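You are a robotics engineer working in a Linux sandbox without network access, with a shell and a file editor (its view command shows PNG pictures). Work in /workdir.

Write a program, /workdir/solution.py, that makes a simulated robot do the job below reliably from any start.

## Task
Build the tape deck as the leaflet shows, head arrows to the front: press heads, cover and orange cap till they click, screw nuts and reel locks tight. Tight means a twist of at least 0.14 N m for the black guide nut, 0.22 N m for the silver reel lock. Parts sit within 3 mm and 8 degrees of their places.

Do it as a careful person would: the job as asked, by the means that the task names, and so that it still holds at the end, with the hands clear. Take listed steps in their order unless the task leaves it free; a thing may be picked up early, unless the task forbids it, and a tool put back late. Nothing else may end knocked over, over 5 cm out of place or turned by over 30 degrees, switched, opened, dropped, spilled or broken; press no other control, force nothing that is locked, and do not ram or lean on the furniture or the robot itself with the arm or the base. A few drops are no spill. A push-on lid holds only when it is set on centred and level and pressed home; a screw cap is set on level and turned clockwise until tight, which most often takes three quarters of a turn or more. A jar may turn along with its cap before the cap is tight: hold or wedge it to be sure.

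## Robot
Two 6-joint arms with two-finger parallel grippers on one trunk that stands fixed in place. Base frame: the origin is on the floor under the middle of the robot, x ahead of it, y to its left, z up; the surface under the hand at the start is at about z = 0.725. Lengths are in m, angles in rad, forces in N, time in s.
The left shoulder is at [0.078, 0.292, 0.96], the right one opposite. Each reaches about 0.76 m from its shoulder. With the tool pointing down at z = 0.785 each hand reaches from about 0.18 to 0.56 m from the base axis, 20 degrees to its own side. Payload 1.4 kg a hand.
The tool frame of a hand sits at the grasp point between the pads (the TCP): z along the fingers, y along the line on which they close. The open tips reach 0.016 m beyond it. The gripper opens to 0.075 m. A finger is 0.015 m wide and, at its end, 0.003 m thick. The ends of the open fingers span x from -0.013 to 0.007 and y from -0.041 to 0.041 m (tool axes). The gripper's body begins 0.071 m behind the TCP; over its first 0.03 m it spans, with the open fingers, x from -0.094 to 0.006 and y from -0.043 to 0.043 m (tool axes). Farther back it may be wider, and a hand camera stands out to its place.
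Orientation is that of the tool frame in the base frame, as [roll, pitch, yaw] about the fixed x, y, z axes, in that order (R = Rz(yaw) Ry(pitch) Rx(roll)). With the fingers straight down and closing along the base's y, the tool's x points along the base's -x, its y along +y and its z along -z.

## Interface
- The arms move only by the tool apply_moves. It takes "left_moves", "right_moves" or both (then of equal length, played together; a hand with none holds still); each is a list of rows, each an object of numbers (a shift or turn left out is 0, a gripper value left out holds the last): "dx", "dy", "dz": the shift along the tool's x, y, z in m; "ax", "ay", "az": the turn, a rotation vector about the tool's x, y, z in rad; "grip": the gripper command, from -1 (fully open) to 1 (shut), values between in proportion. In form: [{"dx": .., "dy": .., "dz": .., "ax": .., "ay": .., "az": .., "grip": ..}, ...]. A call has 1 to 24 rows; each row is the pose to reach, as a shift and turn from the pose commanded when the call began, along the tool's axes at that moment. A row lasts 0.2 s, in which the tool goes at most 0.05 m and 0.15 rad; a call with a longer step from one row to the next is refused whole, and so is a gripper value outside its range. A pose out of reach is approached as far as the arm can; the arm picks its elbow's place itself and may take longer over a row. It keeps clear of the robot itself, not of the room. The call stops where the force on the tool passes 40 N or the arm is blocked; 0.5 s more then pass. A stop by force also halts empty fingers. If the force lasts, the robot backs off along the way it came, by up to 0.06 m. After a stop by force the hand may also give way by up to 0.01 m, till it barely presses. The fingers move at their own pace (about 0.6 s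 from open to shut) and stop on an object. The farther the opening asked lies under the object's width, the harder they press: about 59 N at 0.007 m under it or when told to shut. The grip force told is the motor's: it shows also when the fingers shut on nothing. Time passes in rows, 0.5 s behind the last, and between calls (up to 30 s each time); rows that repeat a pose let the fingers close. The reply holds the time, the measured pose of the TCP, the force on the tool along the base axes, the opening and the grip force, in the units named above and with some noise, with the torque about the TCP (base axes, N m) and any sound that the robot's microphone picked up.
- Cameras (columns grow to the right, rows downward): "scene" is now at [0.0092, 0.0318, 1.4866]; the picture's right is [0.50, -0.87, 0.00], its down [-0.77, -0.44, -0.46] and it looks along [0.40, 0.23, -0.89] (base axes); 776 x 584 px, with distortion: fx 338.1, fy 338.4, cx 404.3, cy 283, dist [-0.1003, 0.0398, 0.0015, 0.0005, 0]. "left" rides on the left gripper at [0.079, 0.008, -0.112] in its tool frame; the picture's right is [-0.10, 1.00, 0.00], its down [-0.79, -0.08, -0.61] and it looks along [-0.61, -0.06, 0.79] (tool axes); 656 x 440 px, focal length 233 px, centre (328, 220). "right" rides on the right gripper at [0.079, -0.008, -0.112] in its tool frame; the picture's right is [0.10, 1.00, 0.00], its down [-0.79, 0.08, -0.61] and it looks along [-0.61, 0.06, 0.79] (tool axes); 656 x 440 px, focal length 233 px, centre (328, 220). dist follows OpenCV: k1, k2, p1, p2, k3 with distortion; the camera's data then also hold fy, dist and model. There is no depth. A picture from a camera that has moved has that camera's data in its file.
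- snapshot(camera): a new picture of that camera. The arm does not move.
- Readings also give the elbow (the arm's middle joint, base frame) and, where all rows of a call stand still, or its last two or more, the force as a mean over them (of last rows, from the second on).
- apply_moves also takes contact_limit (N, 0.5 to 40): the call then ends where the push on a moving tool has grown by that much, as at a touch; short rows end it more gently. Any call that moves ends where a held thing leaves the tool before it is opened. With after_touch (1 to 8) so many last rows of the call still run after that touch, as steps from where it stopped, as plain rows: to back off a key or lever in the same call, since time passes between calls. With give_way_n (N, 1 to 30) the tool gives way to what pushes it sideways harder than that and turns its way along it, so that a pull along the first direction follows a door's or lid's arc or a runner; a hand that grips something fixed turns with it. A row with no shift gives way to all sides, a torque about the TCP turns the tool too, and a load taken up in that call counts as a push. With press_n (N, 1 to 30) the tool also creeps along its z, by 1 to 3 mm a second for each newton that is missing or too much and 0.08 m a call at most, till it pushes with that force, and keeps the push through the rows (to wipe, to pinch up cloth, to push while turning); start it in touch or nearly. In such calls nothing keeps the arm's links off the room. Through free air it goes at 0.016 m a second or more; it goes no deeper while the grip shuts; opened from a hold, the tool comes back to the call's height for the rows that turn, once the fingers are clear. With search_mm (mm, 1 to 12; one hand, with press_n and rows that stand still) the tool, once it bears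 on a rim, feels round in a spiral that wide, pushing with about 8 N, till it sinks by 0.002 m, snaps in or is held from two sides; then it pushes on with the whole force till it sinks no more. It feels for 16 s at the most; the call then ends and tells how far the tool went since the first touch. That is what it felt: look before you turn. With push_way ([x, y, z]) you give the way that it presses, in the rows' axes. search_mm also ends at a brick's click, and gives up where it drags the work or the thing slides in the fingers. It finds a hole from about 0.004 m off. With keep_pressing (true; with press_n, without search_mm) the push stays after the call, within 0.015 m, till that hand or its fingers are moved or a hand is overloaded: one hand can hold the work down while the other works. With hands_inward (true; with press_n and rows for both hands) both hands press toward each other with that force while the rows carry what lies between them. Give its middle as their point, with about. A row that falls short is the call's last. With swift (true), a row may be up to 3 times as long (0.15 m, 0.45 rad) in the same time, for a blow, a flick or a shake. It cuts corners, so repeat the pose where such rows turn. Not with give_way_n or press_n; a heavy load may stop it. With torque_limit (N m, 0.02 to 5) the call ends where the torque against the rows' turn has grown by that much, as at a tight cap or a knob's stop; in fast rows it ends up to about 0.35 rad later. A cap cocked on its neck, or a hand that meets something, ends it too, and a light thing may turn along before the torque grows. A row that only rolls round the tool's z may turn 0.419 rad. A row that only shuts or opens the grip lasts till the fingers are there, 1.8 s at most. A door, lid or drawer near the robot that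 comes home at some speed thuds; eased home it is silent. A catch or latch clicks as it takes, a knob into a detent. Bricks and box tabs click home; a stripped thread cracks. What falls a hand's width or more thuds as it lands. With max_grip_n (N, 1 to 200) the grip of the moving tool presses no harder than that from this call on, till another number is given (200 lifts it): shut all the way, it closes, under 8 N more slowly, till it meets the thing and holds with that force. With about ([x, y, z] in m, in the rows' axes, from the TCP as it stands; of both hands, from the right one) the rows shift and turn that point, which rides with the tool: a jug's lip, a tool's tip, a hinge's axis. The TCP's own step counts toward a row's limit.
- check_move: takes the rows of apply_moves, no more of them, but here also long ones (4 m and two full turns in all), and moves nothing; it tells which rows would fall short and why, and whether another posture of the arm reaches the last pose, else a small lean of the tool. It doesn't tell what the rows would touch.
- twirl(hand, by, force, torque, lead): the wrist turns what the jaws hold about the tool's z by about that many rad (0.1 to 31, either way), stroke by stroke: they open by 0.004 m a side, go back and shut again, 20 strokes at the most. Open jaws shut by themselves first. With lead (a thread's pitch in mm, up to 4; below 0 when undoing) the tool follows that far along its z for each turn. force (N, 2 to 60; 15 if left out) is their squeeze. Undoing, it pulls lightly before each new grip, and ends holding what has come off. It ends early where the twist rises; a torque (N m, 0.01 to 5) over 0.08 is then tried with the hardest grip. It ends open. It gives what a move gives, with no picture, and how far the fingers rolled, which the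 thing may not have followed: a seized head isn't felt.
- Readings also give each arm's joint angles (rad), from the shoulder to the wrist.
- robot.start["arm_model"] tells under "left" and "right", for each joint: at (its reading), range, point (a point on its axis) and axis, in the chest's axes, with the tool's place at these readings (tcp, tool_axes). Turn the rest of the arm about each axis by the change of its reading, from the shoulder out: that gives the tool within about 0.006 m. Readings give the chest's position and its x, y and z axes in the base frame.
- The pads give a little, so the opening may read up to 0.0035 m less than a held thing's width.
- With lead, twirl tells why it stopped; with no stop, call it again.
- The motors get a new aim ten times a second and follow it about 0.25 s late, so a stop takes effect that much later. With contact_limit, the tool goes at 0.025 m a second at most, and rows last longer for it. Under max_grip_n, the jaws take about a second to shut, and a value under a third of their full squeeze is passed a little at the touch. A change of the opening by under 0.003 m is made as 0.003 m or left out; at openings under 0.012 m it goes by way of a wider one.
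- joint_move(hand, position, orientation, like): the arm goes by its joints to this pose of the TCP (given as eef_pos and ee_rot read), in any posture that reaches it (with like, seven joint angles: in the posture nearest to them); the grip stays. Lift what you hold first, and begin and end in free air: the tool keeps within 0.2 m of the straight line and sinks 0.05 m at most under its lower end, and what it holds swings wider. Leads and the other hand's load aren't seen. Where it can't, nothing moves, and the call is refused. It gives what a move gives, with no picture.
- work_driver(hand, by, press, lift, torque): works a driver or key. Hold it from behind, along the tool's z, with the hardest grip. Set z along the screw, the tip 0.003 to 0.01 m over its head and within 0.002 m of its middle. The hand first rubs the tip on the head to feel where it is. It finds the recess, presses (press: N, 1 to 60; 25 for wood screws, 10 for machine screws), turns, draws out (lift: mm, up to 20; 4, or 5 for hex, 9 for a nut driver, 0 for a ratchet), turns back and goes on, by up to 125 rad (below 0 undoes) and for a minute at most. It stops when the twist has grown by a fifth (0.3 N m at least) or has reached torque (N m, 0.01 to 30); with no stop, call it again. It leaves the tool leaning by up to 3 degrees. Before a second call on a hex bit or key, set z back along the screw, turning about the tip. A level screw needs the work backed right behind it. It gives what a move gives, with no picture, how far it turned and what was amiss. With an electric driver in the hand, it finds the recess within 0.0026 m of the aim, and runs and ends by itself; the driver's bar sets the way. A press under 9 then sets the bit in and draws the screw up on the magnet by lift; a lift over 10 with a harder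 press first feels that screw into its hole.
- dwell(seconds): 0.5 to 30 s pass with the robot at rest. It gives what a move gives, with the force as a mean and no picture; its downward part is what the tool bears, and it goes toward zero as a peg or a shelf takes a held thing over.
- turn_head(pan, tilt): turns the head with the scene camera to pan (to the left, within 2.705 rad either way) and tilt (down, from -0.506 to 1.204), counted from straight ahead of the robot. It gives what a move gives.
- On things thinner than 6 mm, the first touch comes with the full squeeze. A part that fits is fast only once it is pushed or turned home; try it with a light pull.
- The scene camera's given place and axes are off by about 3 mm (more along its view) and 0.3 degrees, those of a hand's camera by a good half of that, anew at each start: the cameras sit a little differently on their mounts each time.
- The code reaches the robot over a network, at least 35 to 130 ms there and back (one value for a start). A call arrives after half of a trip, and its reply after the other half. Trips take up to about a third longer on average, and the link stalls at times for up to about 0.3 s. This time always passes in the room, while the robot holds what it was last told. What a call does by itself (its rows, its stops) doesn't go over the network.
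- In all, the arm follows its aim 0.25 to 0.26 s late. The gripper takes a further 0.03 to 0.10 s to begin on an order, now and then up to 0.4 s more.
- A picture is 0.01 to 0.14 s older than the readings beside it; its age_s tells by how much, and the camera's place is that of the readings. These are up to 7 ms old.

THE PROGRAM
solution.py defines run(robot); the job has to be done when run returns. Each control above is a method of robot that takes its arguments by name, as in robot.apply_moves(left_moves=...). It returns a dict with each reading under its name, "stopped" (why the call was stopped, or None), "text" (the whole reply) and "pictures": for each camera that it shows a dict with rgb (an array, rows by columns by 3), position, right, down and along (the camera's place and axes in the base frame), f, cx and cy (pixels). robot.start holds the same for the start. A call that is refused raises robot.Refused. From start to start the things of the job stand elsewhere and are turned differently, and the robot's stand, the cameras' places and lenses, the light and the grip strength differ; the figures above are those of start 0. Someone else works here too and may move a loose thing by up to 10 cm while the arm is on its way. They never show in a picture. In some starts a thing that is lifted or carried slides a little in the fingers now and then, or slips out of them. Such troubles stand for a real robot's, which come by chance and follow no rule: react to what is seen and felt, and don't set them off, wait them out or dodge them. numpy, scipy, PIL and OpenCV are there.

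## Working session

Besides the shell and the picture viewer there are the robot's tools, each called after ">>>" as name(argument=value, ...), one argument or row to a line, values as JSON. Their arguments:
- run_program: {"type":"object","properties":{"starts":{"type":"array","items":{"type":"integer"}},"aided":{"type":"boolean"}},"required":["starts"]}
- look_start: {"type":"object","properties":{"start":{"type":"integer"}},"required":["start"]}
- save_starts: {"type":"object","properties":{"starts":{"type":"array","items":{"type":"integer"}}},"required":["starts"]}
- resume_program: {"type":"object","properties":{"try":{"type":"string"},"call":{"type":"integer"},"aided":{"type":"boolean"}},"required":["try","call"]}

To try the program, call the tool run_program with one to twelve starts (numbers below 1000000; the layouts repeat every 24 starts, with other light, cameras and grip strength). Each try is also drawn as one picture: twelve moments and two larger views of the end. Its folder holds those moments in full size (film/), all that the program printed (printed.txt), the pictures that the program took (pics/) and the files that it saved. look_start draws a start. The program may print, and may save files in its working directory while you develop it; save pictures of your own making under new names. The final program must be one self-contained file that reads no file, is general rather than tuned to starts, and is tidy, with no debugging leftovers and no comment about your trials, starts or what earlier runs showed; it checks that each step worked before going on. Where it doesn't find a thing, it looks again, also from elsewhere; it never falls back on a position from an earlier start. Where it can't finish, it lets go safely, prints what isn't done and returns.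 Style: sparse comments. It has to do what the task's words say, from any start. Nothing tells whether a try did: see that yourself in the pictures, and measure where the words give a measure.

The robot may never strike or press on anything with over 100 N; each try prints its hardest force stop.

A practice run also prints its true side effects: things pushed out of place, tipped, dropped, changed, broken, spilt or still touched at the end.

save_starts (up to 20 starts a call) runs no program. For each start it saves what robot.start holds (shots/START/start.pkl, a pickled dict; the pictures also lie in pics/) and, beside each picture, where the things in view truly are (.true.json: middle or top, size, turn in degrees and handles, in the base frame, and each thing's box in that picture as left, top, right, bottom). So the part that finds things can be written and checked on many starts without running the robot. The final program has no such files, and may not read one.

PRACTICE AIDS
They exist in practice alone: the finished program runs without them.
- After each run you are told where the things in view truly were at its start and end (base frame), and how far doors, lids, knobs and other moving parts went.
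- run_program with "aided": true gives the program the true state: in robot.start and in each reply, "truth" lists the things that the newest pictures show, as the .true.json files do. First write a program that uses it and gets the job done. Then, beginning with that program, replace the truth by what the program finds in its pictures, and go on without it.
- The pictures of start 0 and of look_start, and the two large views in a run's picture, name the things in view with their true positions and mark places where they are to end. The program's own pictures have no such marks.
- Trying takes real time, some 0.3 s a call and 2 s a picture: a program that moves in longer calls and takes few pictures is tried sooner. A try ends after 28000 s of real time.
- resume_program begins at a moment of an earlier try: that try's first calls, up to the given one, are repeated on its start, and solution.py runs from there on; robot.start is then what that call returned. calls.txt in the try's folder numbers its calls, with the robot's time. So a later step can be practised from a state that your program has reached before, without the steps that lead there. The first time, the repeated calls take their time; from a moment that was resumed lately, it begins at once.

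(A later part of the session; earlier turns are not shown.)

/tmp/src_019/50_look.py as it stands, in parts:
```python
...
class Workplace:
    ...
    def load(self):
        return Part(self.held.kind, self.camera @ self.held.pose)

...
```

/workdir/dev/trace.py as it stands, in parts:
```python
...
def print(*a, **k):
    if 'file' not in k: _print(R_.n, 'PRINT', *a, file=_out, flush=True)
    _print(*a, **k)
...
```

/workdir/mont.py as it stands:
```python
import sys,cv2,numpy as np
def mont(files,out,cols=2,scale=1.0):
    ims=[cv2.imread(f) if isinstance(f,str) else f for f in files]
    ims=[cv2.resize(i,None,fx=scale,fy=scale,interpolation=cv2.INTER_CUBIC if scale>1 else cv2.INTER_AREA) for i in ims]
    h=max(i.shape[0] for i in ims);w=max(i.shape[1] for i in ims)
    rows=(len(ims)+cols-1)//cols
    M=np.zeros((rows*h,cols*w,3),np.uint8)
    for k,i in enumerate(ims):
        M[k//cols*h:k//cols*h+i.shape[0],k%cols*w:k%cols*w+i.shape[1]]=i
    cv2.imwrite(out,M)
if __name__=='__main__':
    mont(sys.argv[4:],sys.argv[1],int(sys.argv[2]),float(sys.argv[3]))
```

```bash
cd /workdir && cat dev/rec.py dev/trace.py dev/full.py dev/off.py dev/sm.py dev/l.sh dev/plans.py; ls; ls tries 2>/dev/null | tail -30
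```

```text
# ---- dev recording
import pickle as _pk, time as _time
np.set_printoptions(suppress=True, precision=2, linewidth=220)
_out = open('out.txt', 'w')
LOG = []
class Rec:
    def __init__(s, robot):
        s.r = robot; s.start = robot.start; s.Refused = robot.Refused; s.n = 0; s.truth = {}; s.calls = []; s.last = None; s.pic = None; s.clock = 0
        s.note(robot.start)
    def note(s, r):
        if 'truth' in r and r['truth']: s.things = r['truth']
    def __getattr__(s, k):
        f = getattr(s.r, k)
        def g(**kw):
            r = f(**kw); s.n += 1; s.note(r); s.clock = r.get('clock', s.clock)
            s.calls.append((s.n, k, kw, {a: b for a, b in r.items() if a not in ('pictures', 'truth')}))
            if k == 'snapshot':
                p = r['pictures'][kw['camera']]; s.pic = dict({a: b for a, b in p.items() if a != 'rgb'}, n=s.n, cam=kw['camera'])
            else:
                ex = {a: b for a, b in r.items() if a not in s.start and 'joints allow' not in a and 'mean force' not in a and a != 'truth' and a != 'stops so far' and not a.startswith('stopped')}
                if ex or r.get('stopped'): P('   !!', k[:5], str(r.get('stopped') or '').split('(left hand):')[-1][:60], str(ex or '')[:150])
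            return r
        return g
R_ = None
def P(*a): print(R_.n if R_ else 0, *[round(float(x), 2) if isinstance(x, (float, np.floating)) else x for x in a], file=_out, flush=True)
def dump():
    _pk.dump(dict(log=LOG, calls=R_.calls, start={k: v for k, v in R_.start.items() if k != 'pictures'}), open('log.pkl', 'wb'))
_TAB={0: [0.2747, 0.1912, 1.0336, 0.3183, -0.1003, 0.9754], 1: [0.3115, 0.238, 0.9749, 0.2668, -0.061, 1.0151], 2: [0.2397, 0.487, 1.0292, 0.2569, -0.0906, 1.024], 3: [0.236, 0.4948, 0.9752, 0.2627, -0.0839, 1.0265], 4: [0.3073, 0.2484, 1.0272, 0.2702, -0.033, 0.9759], 5: [0.3197, 0.2322, 1.0042, 0.3138, -0.1122, 0.9754], 6: [0.2962, 0.2603, 1.0335, 0.2703, -0.0302, 1.0028], 7: [0.2296, 0.4999, 0.975, 0.2662, -0.0585, 0.9761], 8: [0.2381, 0.4885, 1.0052, 0.2661, -0.0619, 0.9752], 9: [0.2066, 0.5149, 0.9746, 0.3001, -0.3992, 0.9749], 10: [0.3252, 0.2249, 1.0121, 0.3187, -0.1002, 0.9755], 11: [0.1999, 0.5248, 1.0183, 0.2724, -0.0236, 0.9766], 12: [0.3162, 0.2362, 0.975, 0.2638, -0.0693, 0.9753], 13: [0.2288, 0.5001, 0.9747, 0.2703, -0.0343, 0.9758], 14: [0.2307, 0.4967, 0.9754, 0.2625, -0.0767, 0.9754], 15: [0.232, 0.498, 0.9751, 0.2701, -0.045, 0.9962], 16: [0.2414, 0.4852, 1.0075, 0.2565, -0.0952, 1.0226], 17: [0.232, 0.4999, 0.9756, 0.3191, -0.0966, 0.9757], 18: [0.1992, 0.5179, 1.0181, 0.2716, -0.0208, 0.9757], 19: [0.2391, 0.4929, 0.9743, 0.2573, -0.0828, 1.014], 20: [0.2283, 0.496, 1.0054, 0.3192, -0.0985, 0.9756], 21: [0.2302, 0.4931, 1.0216, 0.3148, -0.1086, 0.9756], 22: [0.2077, 0.5133, 1.0268, 0.2715, -0.0252, 1.0003], 23: [0.2525, 0.4739, 0.9756, 0.3194, -0.0987, 0.9767]}
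def layout(robot): return min(_TAB,key=lambda k:norm(np.array(_TAB[k])-np.r_[robot.start['left_eef_pos'],robot.start['right_eef_pos']]))

import traceback as _tb
class Traced(Job):
    tag = 'start'; step = None
    def true(s, kind, near):
        things = getattr(s.robot, 'things', None)
        if not things: return None
        for t in things:
            if 'deck' in t['name']: s.TD = spin(t['yaw'] * DEG, (t['centre'][0] * 1e3, t['centre'][1] * 1e3, t['centre'][2] * 1e3 + 3))
        if not hasattr(s, 'TD'): return None
        C = s.deck @ inv(s.TD); c = [(put(C, np.array(t['centre']) * 1e3), t) for t in things if t['name'] == kind.name]
        if not c: return None
        p, t = min(c, key=lambda x: norm(x[0] - near))
        return p, t['yaw'] * DEG + yaw_of(C), t['tilt']
    def err(s, part):
        t = s.true(part.kind, part.centre)
        if t is None: return f"tilt {tilt_of(part.pose) / DEG:.0f}"
        return f"t-e {(t[0] - part.centre).round(1)}" + (f" yaw {wrap(t[1] - yaw_of(part.pose)) / DEG:.0f}" if part.kind.turns else '') + f" tilt {t[2]}/{tilt_of(part.pose) / DEG:.0f}"
    def align(s):
        before = s.arm.pose; s.aligned = Job.align(s)
        LOG.append(dict(tag=s.tag, pic=s.robot.pic, truth=getattr(s.robot, 'things', None), q=s.arm.q, tool=s.arm.pose, cam=s.camera, deck=s.deck, board=s.board, opening=s.arm.opening,
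                        aligned=s.aligned, aim=s.arm.aim, gain=s.arm.gain, done=[LEAFLET.index(x) for x in s.done], step=s.step, held=s.held and (s.held.kind.name, s.held.pose)))
        P('   look', s.tag, '' if s.aligned else 'NOT ALIGNED', twist(before, s.arm.pose)[:3])
        return s.aligned
    def orient(s): P('ORIENT'); Job.orient(s)
    def survey(s, kinds, near=None):
        s.tag = 'survey'; Job.survey(s, kinds, near)
        P('SURVEY', [k.name for k in s.missing(kinds)], '; '.join(f"{p.kind.name.split()[-2][:5]} {p.kind.name.split()[-1]} {p.score:.2f} {p.centre.round()} t{tilt_of(p.pose) / DEG:.0f}" for p in s.loose()))
    def inspect(s, part):
        s.tag = 'above'; r = Job.inspect(s, part)
        P(' inspect', r and f"{r.score:.2f} moved {(r.centre - part.centre).round(1)} {s.err(r)}" or f"None at {part.centre.round()} was {part.score:.2f}", [(p.kind.name, round(float(p.score), 2)) for p in s.sightings if p.overlaps(part) and p is not r] or ''); return r
    def feel(s, h):
        C = Job.feel(s, h); p = s.arm.pose[:3, 3]; P(' feel', h, 'corr', (p - put(inv(C), p)).round(1), 'tips', fingertips(s.arm.pose, s.arm.opening)[:, 2].min() - h, 'Fz', s.arm.force[2], 'mount', s.arm.calibration.x[15:18].round(1), 'deck', s.deck[2, 3], tilt_of(s.deck) / DEG); return C
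    def find_between_fingers(s, part, guess):
        r = Job.find_between_fingers(s, part, guess)
        P('  between', 'blind' if r is part else round(float(r.score), 2), s.err(r), 'miss', twist(s.arm.pose, frame(r.centre) @ s.grip)[:3].round(1)); return r
    def approach(s, step):
        r = part, take, place, direct = Job.approach(s, step); c = s.arm.calibration; s.grip = frame(-part.centre) @ take.pose
        P(' plan', direct, part.centre.round(), 'pitch', round(pitch_of(take.pose) / DEG), 'take', round(take.cost), round(take.opening), (c.reading(take.pose) / DEG).round(), 'place', round(place.cost), round(place.opening), (c.reading(place.pose) / DEG).round()); return r
    def pick(s, part, take):
        s.tag = 'pick'; Job.pick(s, part, take); P(' picked', s.arm.opening, 'tips', fingertips(s.arm.pose, s.arm.opening)[:, 2].min() - s.load.low)
    def watch_load(s, *a):
        old = s.load; Job.watch_load(s, *a); LOG[-1]['held'] = (s.held.kind.name, s.held.pose); LOG[-1]['taken'] = s.taken
        P('  load', s.held.score, 'ch', (s.load.centre - old.centre).round(1), s.err(s.load), *(('off', s.offset(LEAFLET[s.step]).round(1)) if s.tag == 'hover' else ()))
    def line_up(s, step, turn, aside, *a):
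        s.tag = 'hover'; n = s.robot.n; Job.line_up(s, step, turn, aside, *a); s.aside = aside; s.passes = (s.robot.n - n) // 2
    def set_on(s, *a): s.tag = 'hover'; return Job.set_on(s, *a)
    def release(s, *a): s.tag = 'after'; return Job.release(s, *a)
    def set_down(s, place): P(' SETDOWN'); Job.set_down(s, place)
    def peck(s, step):
        e = s.err(s.load); d = Job.peck(s, step); P(' PECK', s.passes, s.aside[:2].round(1), 'depth', d, 'off', s.offset(step)[:2].round(1), 'F', s.arm.force, e); return d
    def click_home(s, step):
        n = len(s.robot.calls); r = Job.click_home(s, step); P(' CLICK', r, len(s.robot.calls) - n, repr(s.arm.heard), s.offset(step).round(1)); return r
    def start_thread(s, step):
        h = heading_of(s.arm.pose); n = len(s.robot.calls); r = Job.start_thread(s, step); P(' THREAD', r, 'turned', round(wrap(h - heading_of(s.arm.pose)) / DEG), s.offset(step).round(1), [(c[3]['left_eef_pos'][2], c[3]['left_contact_force'][2]) for c in s.robot.calls[n:]]); return r
    def lower(s, step):
        r = Job.lower(s, step); P(' lowered', r, s.offset(step).round(1), s.arm.force); return r
    def regrip(s, foot, *a):
        m, f = s.arm.torque[2], s.arm.force; h = heading_of(s.arm.pose); Job.regrip(s, foot, *a)
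        P('  stroke M', m, 'F', f, 'from', round(h / DEG), 'to', round(heading_of(s.arm.pose) / DEG), 'pads', (put(s.arm.pose, (0, 0, 10)) - foot).round(1), s.arm.opening)
    def tighten(s, step, foot):
        n = len(s.robot.calls); h = heading_of(s.arm.pose); r = Job.tighten(s, step, foot)
        P(' TIGHTEN', r, wrap(h - heading_of(s.arm.pose)) / DEG, [c[3]['left_ft_torque'][2] for c in s.robot.calls[n:]], s.robot.calls[-1][3]['left_gripper_force']); return r
    def sitting(s, step):
        s.tag = 'after'; p = Job.sitting(s, step); t = s.true(step.kind, p.centre); m = twist(s.seat(step), p.pose)
        P(' SITS', p.score, m[:3].round(1), round(m[5] / DEG), 'truth', t and ((t[0] - put(s.seat(step), step.kind.middle)).round(1), round(wrap(t[1] - yaw_of(s.deck)) / DEG), t[2])); return p
    def carry_out(s, step):
        s.step = LEAFLET.index(step); P('==', s.step, step.kind.name, 'clock', s.robot.clock, 'cpu', round(_time.process_time())); Job.carry_out(s, step); dump()
    def give_up(s, part): P(' GIVEUP', part.score, part.centre.round(), round(tilt_of(part.pose) / DEG)); Job.give_up(s, part)
    def resume(s, step): P('RESUME'); return Job.resume(s, step)
_print = print
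def print(*a, **k):
    if 'file' not in k: _print(R_.n, 'PRINT', *a, file=_out, flush=True)
    _print(*a, **k)
_run = run
def traced(robot, job):
    global R_, Job
    R_ = robot = Rec(robot); base = Job; P('layout', layout(robot))
    made = job(robot)
    try:
        for stage in (made.build, made.withdraw):
            try: stage()
            except (Setback, robot.Refused) as trouble: print(f"Stopped: {trouble}")
        print('todo', len(made.todo))
    except Exception: P(_tb.format_exc()); print(_tb.format_exc()[-500:])
    P('END', robot.clock, _time.process_time()); dump()

class J(Traced):
    def build(s):
        s.orient(); s.feel_deck(); s.survey(KINDS); failed = []
        while s.todo:
            try: s.carry_out(s.todo[0]); s.tick_off()
            except Setback as e:
                print('SKIP', e); step = s.todo[0]; failed.append(step)
                try: s.recover(step)
                except Setback as e: print('recover failed', e)
                s.todo = [t for t in s.todo if t is not step and not (norm((t.seat - step.seat)[:2, 3]) < 1 and t.kind is not COVER)]
                if len(failed) > 1: break
        print('failed', [LEAFLET.index(t) for t in failed])
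def run(robot): traced(robot, J)
# offline Job from a log entry
import sys;sys.path.insert(0,'/workdir/dev')
from show import *
import types,time
_st=pickle.load(open('/workdir/shots/0/start.pkl','rb'))
def entry(L,n): return min(L['log'],key=lambda e:abs(e['pic']['n']-n))
def job(e):
    J=Job(types.SimpleNamespace(start=_st));a=J.arm=J.arms[0];c=a.calibration
    c.deck=e['deck'];J.board=e['board'];a.opening=e['opening'];a.q=a.last=a.linkage.angles(e['tool']);a.goal=e['tool'];c.mount=inv(e['tool'])@e['cam']
    J.view=View(picture(e),e['cam'],e['gain']);J.done=[LEAFLET[i] for i in e['done']];J.todo=[s for s in LEAFLET if s not in J.done]
    return J
def at(e,point,parts,size=75,px=360):
    J=job(e);v=J.view;u,loc=v.project(np.eye(4),np.array([point],float));u=u[0];h=size*v.f/loc[0,2];s=px/2/h
    M=np.float32([[-s,0,px/2+u[0]*s],[0,-s,px*.4+u[1]*s]]);im=cv2.warpAffine(np.uint8(v.rgb[...,::-1]),M,(px,int(px*.8)),flags=cv2.INTER_CUBIC)
    for p in parts:
        ed=v.visible_edges(p.kind.shape,p.pose,J.hand())
        for w in v.project(p.pose,ed[:,:3])[0]: cv2.circle(im,tuple(np.int32((M@[*w,1]).round())),1,(255,0,255),-1)
    cv2.putText(im,f"{e['pic']['n']} "+' '.join(f'{p.score:.2f}' for p in parts),(4,14),0,.5,(0,255,255),1);return im
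def desc(p): return f"{p.score:.2f} {p.centre.round()} yaw {yaw_of(p.pose)/DEG:.0f} roll {np.arctan2(p.pose[2,1],p.pose[2,2])/DEG:.0f} slope {np.arcsin(p.pose[2,0])/DEG:.0f} low {p.low:.0f}"
# sm.py run...: one line per step
import sys,re,glob
for run in sys.argv[1:]:
  for d in sorted(glob.glob(f'/workdir/runs/{run}*'),key=lambda d:int(d.split('start')[1])):
    T=open(d+'/out.txt').read();parts=re.split(r'\n\d+ == ',T);out=[]
    for p in parts[1:]:
        i=p.split()[0];n=lambda w:len(re.findall(w,p));s=''
        for tag,w,norm in(('i',' inspect ',2),('g','GIVEUP',0),('S','SURVEY',0),('P',' picked ',1),('k',' PECK ',1),('T','TIGHTEN',1),('R','RESUME',0),('x','NOT ALIGNED',99),('F','passed its limit',0),('L','left the tool',0),('H',"heard': '(?!snap'})",0),('O','ORIENT',0)):
            if n(w)>norm: s+=f'{tag}{n(w)}'
        if s: out.append(f'{i}:{s}')
    end=re.findall(r'END (\S+) (\S+)',T);todo=re.findall(r'todo (\d+)',T)
    print(d.split('/')[-1],'todo',todo,end,'CRASH' if 'Traceback' in T else '',' '.join(out))
    for m in re.findall(r'(\d+) PRINT (?!todo)(.*)',T): print('     ',m[0],re.sub(r'stopped in row.*?hand\):','',m[1])[:90])
#!/bin/bash
# l.sh run_start from to [drop-regex] [width]: condensed log between call numbers
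awk -v a=$2 -v b=$3 '$1>=a && $1<=b' /workdir/runs/$1/out.txt | grep -v "look [a-z]* *\[\|${4:-zzzz}" | sed 's/  */ /g; s/\[ /[/g; s/ \]/]/g; s/array(//g; s/\. / /g; s/\.\]/]/g; s/look .* NOT ALIGNED.*/NA/; s/stopped in row.*hand)://' | cut -c1-${5:-140} | awk '{ if ($2=="NA") {printf "%sx ", $1} else print }'
# plans for every step of a layout, from the truth
import sys;sys.path.insert(0,'/workdir/dev')
from old import *
import json,time,types
def world(n):
    st=pickle.load(open(f'/workdir/shots/{n}/start.pkl','rb'));T=[]
    for c in('scene','left','right'):
        for t in json.load(open(f'/workdir/shots/{n}/pics/000_{c}.true.json'))['things']:
            if not any(t['centre']==u['centre'] for u in T): T.append(t)
    J=Job(types.SimpleNamespace(start=st));J.arm=J.arms[0];D=tpose([t for t in T if 'deck' in t['name']][0]);D[2,3]=787;J.arm.calibration.deck=D
    y=320 if D[1,3]>300 else 270;x=570 if n==23 else 520;J.board=frame((x,y,737));J.view=View(st['pictures']['left']);K={k.name:k for k in KINDS}
    for t in T:
        if t['name'] in K:
            k=K[t['name']];R=spin(t['yaw']*DEG)@frame(turn=(TIP[0]*t['tilt']*DEG,TIP[1]*t['tilt']*DEG,0));J.sightings.append(Part(k,frame(np.array(t['centre'])*1e3)@R@frame(-k.middle)))
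    for k,p in((COVER,(x-9,y-268,737)),(CAP,(x-68,y+240,737))):
        if not any(s.kind is k for s in J.sightings): J.sightings.append(Part(k,spin(-np.pi/2,p)))
    J.arm.q=J.arm.linkage.angles(frame((440,300,880))@tool_turn(0,0))
    return J
TIP=(1,0)
if __name__=='__main__':
  for n in map(int,sys.argv[1:]):
    J=world(n);t0=time.time();print('layout',n,len(list(J.planner().lookouts(J.board[:3,3]))),round(time.time()-t0,1))
    for step in LEAFLET:
        parts=[p for p in J.loose() if p.kind is step.kind];t0=time.time()
        if parts:
            part=min(parts,key=lambda p:norm(p.centre-J.seat(step)[:3,3]));pl=J.planner(part);take,place=pl.direct(step) if part.upright else (None,None);d=take is not None
            if not d: take,place=pl.by_table()
            c=J.arm.calibration;pit=lambda T:round(np.arcsin(T[:3,2]@spin(heading_of(T))[:3,0])/DEG)
            s=f"{d} p{pit(take.pose)}/{pit(place.pose)} {take.cost:.0f} {take.opening:.0f} {(c.reading(take.pose)/DEG).round()} | {place.cost:.0f} {place.opening:.0f} {(c.reading(place.pose)/DEG).round()}" if take else 'NONE'
            if take and pl.part_unseen(take.pose)>15: V=pl.vantage(take.pose);s+=f' VANT h{heading_of(V)/DEG:.0f} p{pit(V)} {pl.part_unseen(lift(V,-ABOVE))} risk {pl.risk(take.pose,take.opening):.0f}'
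            J.sightings.remove(part)
        else: s='-'
        if step.fixing=='screw':
            pl=J.planner();s+=' runs '+str([len(pl.free_headings(J.seat(step)[:3,3],4,p,step.kind.size[0]+22)) for p in PITCHES[PITCHES>=0]])
        print('  ',step.kind.name[-12:],s,round(time.time()-t0,1));J.done.append(J.todo.pop(0))
build.sh
cal.pkl
calib_data.py
core.py
dev
dm.py
dm2.py
dm3.py
geo.py
kfit.py
kin.py
mont.py
ortho.py
pics
runs
sfm.py
shots
solution.py
src
start0
t1.py
t2.py
tab.py
v
```

```bash
cd /workdir && cat /tmp/p1.py /tmp/p2.py /tmp/b.py dev/smoke.py dev/fake.py dev/show.py dev/ed.py dev/e5.py; df -h . | tail -1
```

```text
import sys;sys.path.insert(0,'/workdir/dev')
from plans import *
for n in map(int,sys.argv[1:]):
  for roll,yaw in ((90,88),(-90,88),(50,60),(-50,100),(50,90),(133,-88),(133,92),(180,80),(25,90)):
    J=world(n);J.done,J.todo=LEAFLET[:3],LEAFLET[3:];c=[p for p in J.sightings if p.kind is COVER][0];t0=time.time()
    c=Part(COVER,resting(COVER,spin(yaw*DEG)@frame(turn=(roll*DEG,0,0)),np.array([*c.centre[:2],737])));pl=J.planner(c);r=pl.holds(LEAFLET[3]);cal=J.arm.calibration
    if not r: print(n,roll,'NONE');continue
    take,place,d=r;T=place.pose@inv(take.pose)@c.pose
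    print(n,roll,pl.slack,f"take {take.cost:.0f} {take.opening:.0f} {(cal.reading(take.pose)/DEG).round()} | {place.cost:.0f} {place.opening:.0f} {(cal.reading(place.pose)/DEG).round()} at {T[:3,3].round()} tilt {tilt_of(T)/DEG:.0f} {time.time()-t0:.0f}s")
    for k in range(3):
        if tilt_of(T)<.1 or roll not in (90,180): break
        c=Part(COVER,resting(COVER,spin(yaw_of(T))@rolled(np.sign(T[2,1])*(50 if tilt_of(T)<1.2 else 90)),np.array([*put(T,COVER.middle)[:2],725])));J.sightings=[p for p in J.sightings if p.kind is not COVER];pl=J.planner(c);take,place,d=pl.holds(LEAFLET[3]);T=place.pose@inv(take.pose)@c.pose
        print('     ',pl.slack,f"take {take.cost:.0f} {take.opening:.0f} {(cal.reading(take.pose)/DEG).round()} | {place.cost:.0f} {(cal.reading(place.pose)/DEG).round()} tilt {tilt_of(T)/DEG:.0f}")
import sys;sys.path.insert(0,'/workdir/dev')
from plans import *
for n in range(24):
    J=world(n);J.done,J.todo=LEAFLET[:3],LEAFLET[3:];c=[p for p in J.sightings if p.kind is COVER][0];pl=J.planner(c);r=pl.holds(LEAFLET[3]);cal=J.arm.calibration
    take,place,d=r
    print(n,c.centre.round(),round(yaw_of(c.pose)/DEG),d,pl.slack,round(take.cost),round(place.cost),round(pitch_of(take.pose)/DEG), pl.seen(take.pose,c.centre[None],pl.things), (J.deck[:2,3]).round(), round(yaw_of(J.deck)/DEG))
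import sys;sys.path.insert(0,'/workdir/dev')
from off import *
import json
def scene(f):
    p=json.load(open(f[:-3]+'json'));p['rgb']=cv2.imread(f)[...,::-1].copy();return View(p)
if __name__=='__main__':
    v=scene('/workdir/runs/019_start15/pics/004_scene.png');g=plan_view(BOARD_Z,4)
    ims=[np.uint8(v.sample(v.project(np.eye(4),g)[0]).clip(0,255))[...,::-1]]+[np.uint8(255*v.pick(v.paints[k],np.eye(4),g))[...,None].repeat(3,2) for k in('board','wood','teal','green')]
    cv2.imwrite('/workdir/v/a.png',np.vstack([im.transpose(1,0,2)[::-1,::-1] for im in ims]))
    print(find_deck(v)[:3,3])
# mock robot, stubbed vision: only catches Python errors in the motion code
import sys,os,random,types;sys.path.insert(0,'/workdir/dev');os.chdir('/tmp')
import plans,pickle,numpy as np
g={};exec(open('/workdir/solution.py').read(),g);globals().update({k:v for k,v in g.items() if k[:2]!='__'})
n=int(sys.argv[1]);W=plans.world(n);st=pickle.load(open(f'/workdir/shots/{n}/start.pkl','rb'));random.seed(n);K={k.name:k for k in KINDS}
class Fake:
    Refused=KeyError;start=st
    def __init__(s): s.T={h:frame(np.array(st[h+'_eef_pos'])*1e3,Rotation.from_euler('xyz',st[h+'_ee_rot']).as_rotvec()) for h in('left','right')};s.m=inv(s.T['left'])@lens_pose(st['pictures']['left']);s.gap=.075;s.stop=0
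    def rep(s,stopped=None):
        r={k:v for k,v in st.items() if k!='pictures'};r.update(stopped=stopped,heard='snap' if random.random()<.6 else None,left_finger_gap=s.gap,left_ft_torque=[0,0,random.random()*.5])
        for h,T in s.T.items():
            A=T.copy();A[2,3]=max(A[2,3],s.floor) if h=='left' else A[2,3];r[h+'_eef_pos']=list(A[:3,3]/1e3);r[h+'_ee_rot']=list(Rotation.from_matrix(T[:3,:3]).as_euler('xyz'))
        return r
    floor=0
    def apply_moves(s,left_moves=None,right_moves=None,**k):
        h='left' if left_moves else 'right';w=(left_moves or right_moves)[-1];s.T[h]=s.T[h]@frame(np.array([w['dx'],w['dy'],w['dz']])*1e3,(w['ax'],w['ay'],w['az']));s.gap=max(.0375*(1-w['grip']),.012)
        return s.rep('force' if random.random()<s.stop else None)
    def joint_move(s,hand,position,orientation,like): s.T[hand]=frame(np.array(position)*1e3,Rotation.from_euler('xyz',orientation).as_rotvec());return s.rep()
    def snapshot(s,camera):
        p=dict(st['pictures'][camera])
        if camera=='left': C=s.T['left']@s.m;p.update(position=C[:3,3]/1e3,right=C[:3,0],down=C[:3,1],along=C[:3,2])
        return dict(pictures={camera:p})
F=Fake();Job.align=lambda s:True;Job.holds=lambda s,w:random.random()<.97;Job.find_between_fingers=lambda s,p,q:p
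Job.watch_load=lambda s,x:None
Job.sitting=lambda s,step:Part(step.kind,s.seat(step),float(s.tried is step and random.random()<.9))
def inspect(s,p): s.look();return p
Job.inspect=inspect;Job.tried=None;so=Job.set_on
def set_on(s,step,place): s.tried=step;so(s,step,place)
Job.set_on=set_on;Job.scan=lambda s,v,b,f,kinds,thorough=False:s.sightings.extend(Part(K[p.kind.name],p.pose,.9) for p in W.sightings if K[p.kind.name] in kinds and not any(q.overlaps(p) for q in s.sightings))
def orient(s): s.arm=s.arms[0];s.board=W.board;s.arm.calibration.deck=W.deck;s.look()
Job.orient=orient;fd=Job.feel_deck
def feel_deck(s):
    F.floor=DECK_Z+12;fd(s);F.floor=0;F.stop=.02
Job.feel_deck=feel_deck
for p in W.sightings:
    if not p.upright: p.pose=frame(p.centre*(1,1,0)+(0,0,725));p.__dict__.pop('solids',None)
run(F)
# kinematic stand-in, to catch plain errors before a real try
import pickle,json,sys,numpy as np
sys.path.insert(0,'/workdir')
from scipy.spatial.transform import Rotation as Rot
class Fake:
    class Refused(Exception): pass
    def __init__(s,n):
        import core;s.c=core;s.start=pickle.load(open(f'/workdir/shots/{n}/start.pkl','rb'));s.S=dict(s.start);s.n=0
        s.T={h:core.frame(np.array(s.S[h+'_eef_pos'])*1e3,Rot.from_euler('xyz',s.S[h+'_ee_rot']).as_rotvec()) for h in('left','right')}
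        s.M={h:core.inv(s.T[h])@core.lens_pose(s.start['pictures'][h]) for h in s.T};s.truth=[]
        for c in('scene','left','right'):
            for t in json.load(open(f'/workdir/shots/{n}/pics/000_{c}.true.json'))['things']:
                if not any(t['centre']==u['centre'] for u in s.truth): s.truth.append(t)
    def reply(s):
        for h,T in s.T.items():
            T=s.c.lift(T,max(0,getattr(s,'floor',0)-T[2,3]));s.S[h+'_eef_pos']=(T[:3,3]/1e3).tolist();s.S[h+'_ee_rot']=Rot.from_matrix(T[:3,:3]).as_euler('xyz').tolist()
        s.n+=1
        if s.n%9==0: s.S['left_contact_force']=[0,0,36]
        else: s.S['left_contact_force']=[0,0,0]
        return dict(s.S,truth=s.truth)
    def apply_moves(s,left_moves=None,right_moves=None,**k):
        for h,rows in(('left',left_moves),('right',right_moves)):
            if not rows: continue
            assert len(rows)<=24;b=np.zeros(6)
            for r in rows:
                v=np.array([r[k] for k in('dx','dy','dz','ax','ay','az')]);assert np.linalg.norm((v-b)[:3])<.05 and np.linalg.norm((v-b)[3:])<.15;b=v
                if 'grip' in r: s.S[h+'_finger_gap']=.0375*(1-r['grip'])
            s.T[h]=s.T[h]@s.c.frame(v[:3]*1e3,v[3:])
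        return s.reply()
    def twirl(s,**k): return s.reply()
    def dwell(s,**k): return s.reply()
    def snapshot(s,camera):
        p=dict(s.start['pictures'][camera])
        if camera!='scene':
            C=s.T[camera]@s.M[camera];p.update(position=C[:3,3]/1e3,right=C[:3,0],down=C[:3,1],along=C[:3,2],rgb=np.zeros_like(p['rgb']))
        return dict(pictures={camera:p},truth=s.truth)
if __name__=='__main__':
    import os;os.makedirs('/tmp/f',exist_ok=True);os.chdir('/tmp/f');import solution;solution.run(Fake(int(sys.argv[1])))
# show.py run n1 n2 ... : crops round the fingers, with the model's held part drawn in
import sys;sys.path.insert(0,'/workdir/dev')
from lg import *
from core import *
K={k.name:k for k in KINDS}
def draw(e,parts=(),box=(248,180,408,300),z=3,gamma=.8):
    p=picture(e);v=View(p,e['cam']);im=np.uint8(255*(p['rgb']/255)**gamma)[::-1,::-1,::-1][box[1]:box[3],box[0]:box[2]];im=cv2.resize(im,None,fx=z,fy=z,interpolation=cv2.INTER_CUBIC)
    parts=list(parts)+([(K[e['held'][0]],e['cam']@e['held'][1])] if e.get('held') else [])
    for k,T in parts:
        ed=v.visible_edges(k.shape,T,gripper(e['opening']).at(e['tool']))
        for u in v.project(T,ed[:,:3])[0]: cv2.circle(im,tuple(np.int32(((np.array([655,439])-u-box[:2]+.5)*z-.5).round())),1,(255,0,255),-1)
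    cv2.putText(im,f"{e['pic']['n']} {e['tag']}",(4,14),0,.5,(0,255,255),1);return im
if __name__=='__main__':
    ims=[];box=(248,180,408,300);z=3
    for a in sys.argv[1:]:
        if a=='wide': box=(128,110,528,410);z=1.2
        elif a=='full': box=(0,0,656,440);z=.75
        elif a=='near': box=(248,180,408,300);z=3
        elif '_' in a: L=load(a)
        else: ims.append(draw(min(L['log'],key=lambda e:abs(e['pic']['n']-int(a))),box=box,z=z))
    mont(ims,'/workdir/v/a.png',3)
def sub(f,a,b):
    f='/workdir/'+f if f.startswith(('src','dev')) else f
    s=open(f).read();assert s.count(a)==1,(f,a,s.count(a));open(f,'w').write(s.replace(a,b))

class J(Traced):
    def build(s):
        first = {7: [0, 1, 2, 3], 12: [5, 6, 4, 0], 0: [8, 10, 12], 1: [14, 16], 3: [4, 5, 6], 2: [7, 9, 8, 10], 6: [7, 9, 8, 10], 11: [0, 1, 2, 3], 22: [7, 9, 11]}[layout(s.robot)]
        s.orient(); s.feel_deck(); s.survey(KINDS)
        for i in first:
            s.todo.remove(LEAFLET[i]); s.todo.insert(0, LEAFLET[i]); s.carry_out(s.todo[0]); s.tick_off()
        s.todo = []
def run(robot): traced(robot, J)
/dev/vda        252G  5.0G   77G   7% /
```

```bash
cd /workdir && cat dev/lg.py dev/old.py | head -60; python dev/sm.py 019 | cut -c1-220 | head -70
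```

```text
import pickle,cv2,numpy as np,sys,glob,os
sys.path.insert(0,'/workdir')
from mont import mont
np.set_printoptions(suppress=True,precision=2,linewidth=200)
def rundir(r): return sorted(glob.glob(f'/workdir/runs/{r}*'),key=len)[0]
def load(r):
    d=rundir(r);L=pickle.load(open(d+'/log.pkl','rb'))
    F=sorted((f for f in os.listdir(d+'/pics') if f.endswith('png') and not f.startswith('000')),key=lambda f:int(f.split('_')[0]))
    sn=[c[0] for c in L['calls'] if c[1]=='snapshot']
    if len(F)!=len(sn): print('pics',len(F),len(sn))
    M=dict(zip(sn,F))
    for e in L['log']: e['file']=d+'/pics/'+M.get(e['pic']['n'],'')
    return L
def picture(e):
    p=dict(e['pic']);p['rgb']=cv2.imread(e['file'])[...,::-1].copy();return p
def crop(e,box=(248,190,408,310),z=3,txt=True):
    im=picture(e)['rgb'][::-1,::-1,::-1][box[1]:box[3],box[0]:box[2]];im=cv2.resize(im,None,fx=z,fy=z,interpolation=cv2.INTER_CUBIC)
    if txt: cv2.putText(im,f"{e['pic']['n']} {e['tag']}",(4,14),0,.5,(0,255,255),1)
    return im
# entries of the early runs, with camera poses in the true base frame
import sys;sys.path.insert(0,'/workdir/dev')
from lg import *
from core import *
def tpose(t):
    return spin(t['yaw']*DEG,(t['centre'][0]*1e3,t['centre'][1]*1e3,t['foot_top_z'][0]*1e3))
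def entries():
    for r in ['009','010_start10','010_start12','010_start13','010_start9','010_start0','010_start1']:
        L=load(r);d=[t for t in L['log'][0]['truth'] if 'deck' in t['name']][0];TD=tpose(d);TD[2,3]=787
        for e in L['log'][1:]:
            C=TD@frame((0,-2,0))@inv(e['deck']);e['cam']=C@e['cam'];e['tool']=C@e['tool'];e['deck']=TD;e['run']=r
            yield e
019_start0 todo ['0'] [('2011.8', '87.37')]  3:k4 6:P2k7R1 12:i4R3 14:i4P3k7R2O3 16:P2R1O1
      279 orange roller cap: it does not go on
      475 black guide nut: it is not between the fingers
      482 black guide nut: it is not between the fingers
      489 black guide nut: it is not between the fingers
      625 empty gold reel: the hand's camera does not find the deck
      729 empty gold reel: it does not go on
      860 silver reel lock: the deck is not to be seen
      955 failed []
019_start2 todo ['0'] [('2083.1', '191.76')]  9:i4P2 11:i3 14:i3S1P3k2R1L2O2 15:i4P3k7R2O1 16:i9g7S1R5
      566 empty gold reel:  the held thing left the tool; the commanded pose is now the measured one
      684 silver reel lock: it does not go on
      712 silver reel lock: the deck is not to be seen
      847 silver reel lock: it is not between the fingers
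      874 silver reel lock: the fingers do not get a good hold of it
      915 silver reel lock: the fingers do not get a good hold of it
      956 silver reel lock: the fingers do not get a good hold of it
      997 silver reel lock: the fingers do not get a good hold of it
      1016 silver reel lock: the fingers do not get a good hold of it
      1016 SKIP the silver reel lock has failed 6 times
      1017 failed [16]
019_start3 todo ['0'] [('2731.5', '504.61')]  4:i60g14S5R5 7:k2 11:T2R1 14:i3S1P3R1L2O2 15:k2 16:i6P6R5O6
      150 capstan sleeve: the fingers do not get a good hold of it
      201 capstan sleeve: the fingers do not get a good hold of it
      212 capstan sleeve: it is not between the fingers
      302 capstan sleeve: none is found that can be taken
      371 capstan sleeve: the fingers do not get a good hold of it
      452 capstan sleeve: none is found that can be taken
      452 SKIP the capstan sleeve has failed 6 times
      656 black guide nut: a pose is out of reach
      821 empty gold reel:  the held thing left the tool; the commanded pose is now the measured one
      981 silver reel lock: the deck is not to be seen
      1006 silver reel lock: the deck is not to be seen
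      1031 silver reel lock: the deck is not to be seen
      1056 silver reel lock: the deck is not to be seen
      1081 silver reel lock: the deck is not to be seen
      1106 silver reel lock: the deck is not to be seen
      1106 SKIP the silver reel lock has failed 6 times
      1110 failed [4, 16]
019_start5 todo ['0'] [('1676.8', '169.27')]  10:i5g2P2 14:P2R1O2 15:i13g1S1R5O1 16:i8R5
      514 empty gold reel:  the arm was blocked; the commanded pose is now the measured one
      566 silver reel lock: the deck is not to be seen
      592 silver reel lock: it is not between the fingers
      599 silver reel lock: it is not between the fingers
      606 silver reel lock: it is not between the fingers
      613 silver reel lock: it is not between the fingers
      620 silver reel lock: it is not between the fingers
      620 SKIP the silver reel lock has failed 6 times
      625 silver reel lock: it is not between the fingers
      656 silver reel lock: the fingers do not get a good hold of it
      685 silver reel lock: the fingers do not get a good hold of it
      716 silver reel lock: the fingers do not get a good hold of it
      739 silver reel lock: the fingers do not get a good hold of it
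      762 silver reel lock: the fingers do not get a good hold of it
      762 SKIP the silver reel lock has failed 6 times
      763 failed [15, 16]
019_start6 todo ['1'] [('3952.0', '566.03')]  2:S1 3:k3 8:P2 10:i3P2R1 12:i32g2S1R5 14:i121S26R5x472O2
      335 guide roller: it is not between the fingers
      520 black guide nut: the fingers do not get a good hold of it
      568 black guide nut: it is not between the fingers
      589 black guide nut: the fingers do not get a good hold of it
      605 black guide nut: it is not between the fingers
      624 black guide nut: the fingers do not get a good hold of it
      643 black guide nut: the fingers do not get a good hold of it
      643 SKIP the black guide nut has failed 6 times
      695 empty gold reel: the hand's camera does not find the deck
      749 empty gold reel: none is found that can be taken
      880 empty gold reel: none is found that can be taken
      1136 empty gold reel: none is found that can be taken
      1457 empty gold reel: none is found that can be taken
```

```bash
cd /workdir && cat > /tmp/a1.py <<'E'
import sys;sys.path.insert(0,'/workdir/dev')
from off import *
for n in (0,2,3,5,6,7,11,22,23,15):
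    try: L=load(f'019_start{n}')
    except Exception as x: print(n,x);continue
    out={}
    for e in L['log']:
        if e['tag'] in('hover','after') and e['step'] is not None:
            out.setdefault(e['step'],[]).append(('' if e['aligned'] else 'x')+str(e['pic']['n']))
    print(n,{k:[x for x in v if x[0]=='x'][:6] for k,v in out.items() if any(x[0]=='x' for x in v)})
E
python /tmp/a1.py
```

```text
0 {13: ['x595'], 14: ['x609', 'x620', 'x625', 'x627', 'x631', 'x643'], 16: ['x851', 'x862', 'x866']}
2 {14: ['x533', 'x544', 'x557', 'x559', 'x561', 'x563'], 15: ['x687', 'x691', 'x703', 'x714', 'x718'], 16: ['x850', 'x877', 'x918', 'x959', 'x1000']}
3 {13: ['x783'], 14: ['x791', 'x802', 'x816', 'x818', 'x820', 'x825'], 16: ['x972', 'x983', 'x987', 'x997', 'x1008', 'x1012']}
5 {13: ['x480'], 14: ['x488', 'x499', 'x513', 'x518'], 15: ['x557', 'x568', 'x572', 'x595', 'x602', 'x609'], 16: ['x628', 'x659', 'x688', 'x719', 'x742']}
6 {13: ['x671'], 14: ['x679', 'x690', 'x695', 'x697', 'x701', 'x752']}
7 {13: ['x618'], 14: ['x632', 'x643', 'x650', 'x653', 'x657', 'x668']}
11 {3: ['x196'], 13: ['x597'], 14: ['x607', 'x618', 'x631', 'x633', 'x635', 'x637']}
22 {6: ['x253'], 13: ['x787'], 14: ['x795', 'x808', 'x810', 'x812', 'x815', 'x817']}
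23 {13: ['x2141', 'x2157', 'x2159', 'x2161', 'x2163', 'x2165'], 14: ['x2285']}
15 {}
```

```bash
cd /workdir && python dev/show.py full 019_start0 595 609 620 627 851 019_start3 783 802 972 019_start23 2157
```

```text
(no output)
```

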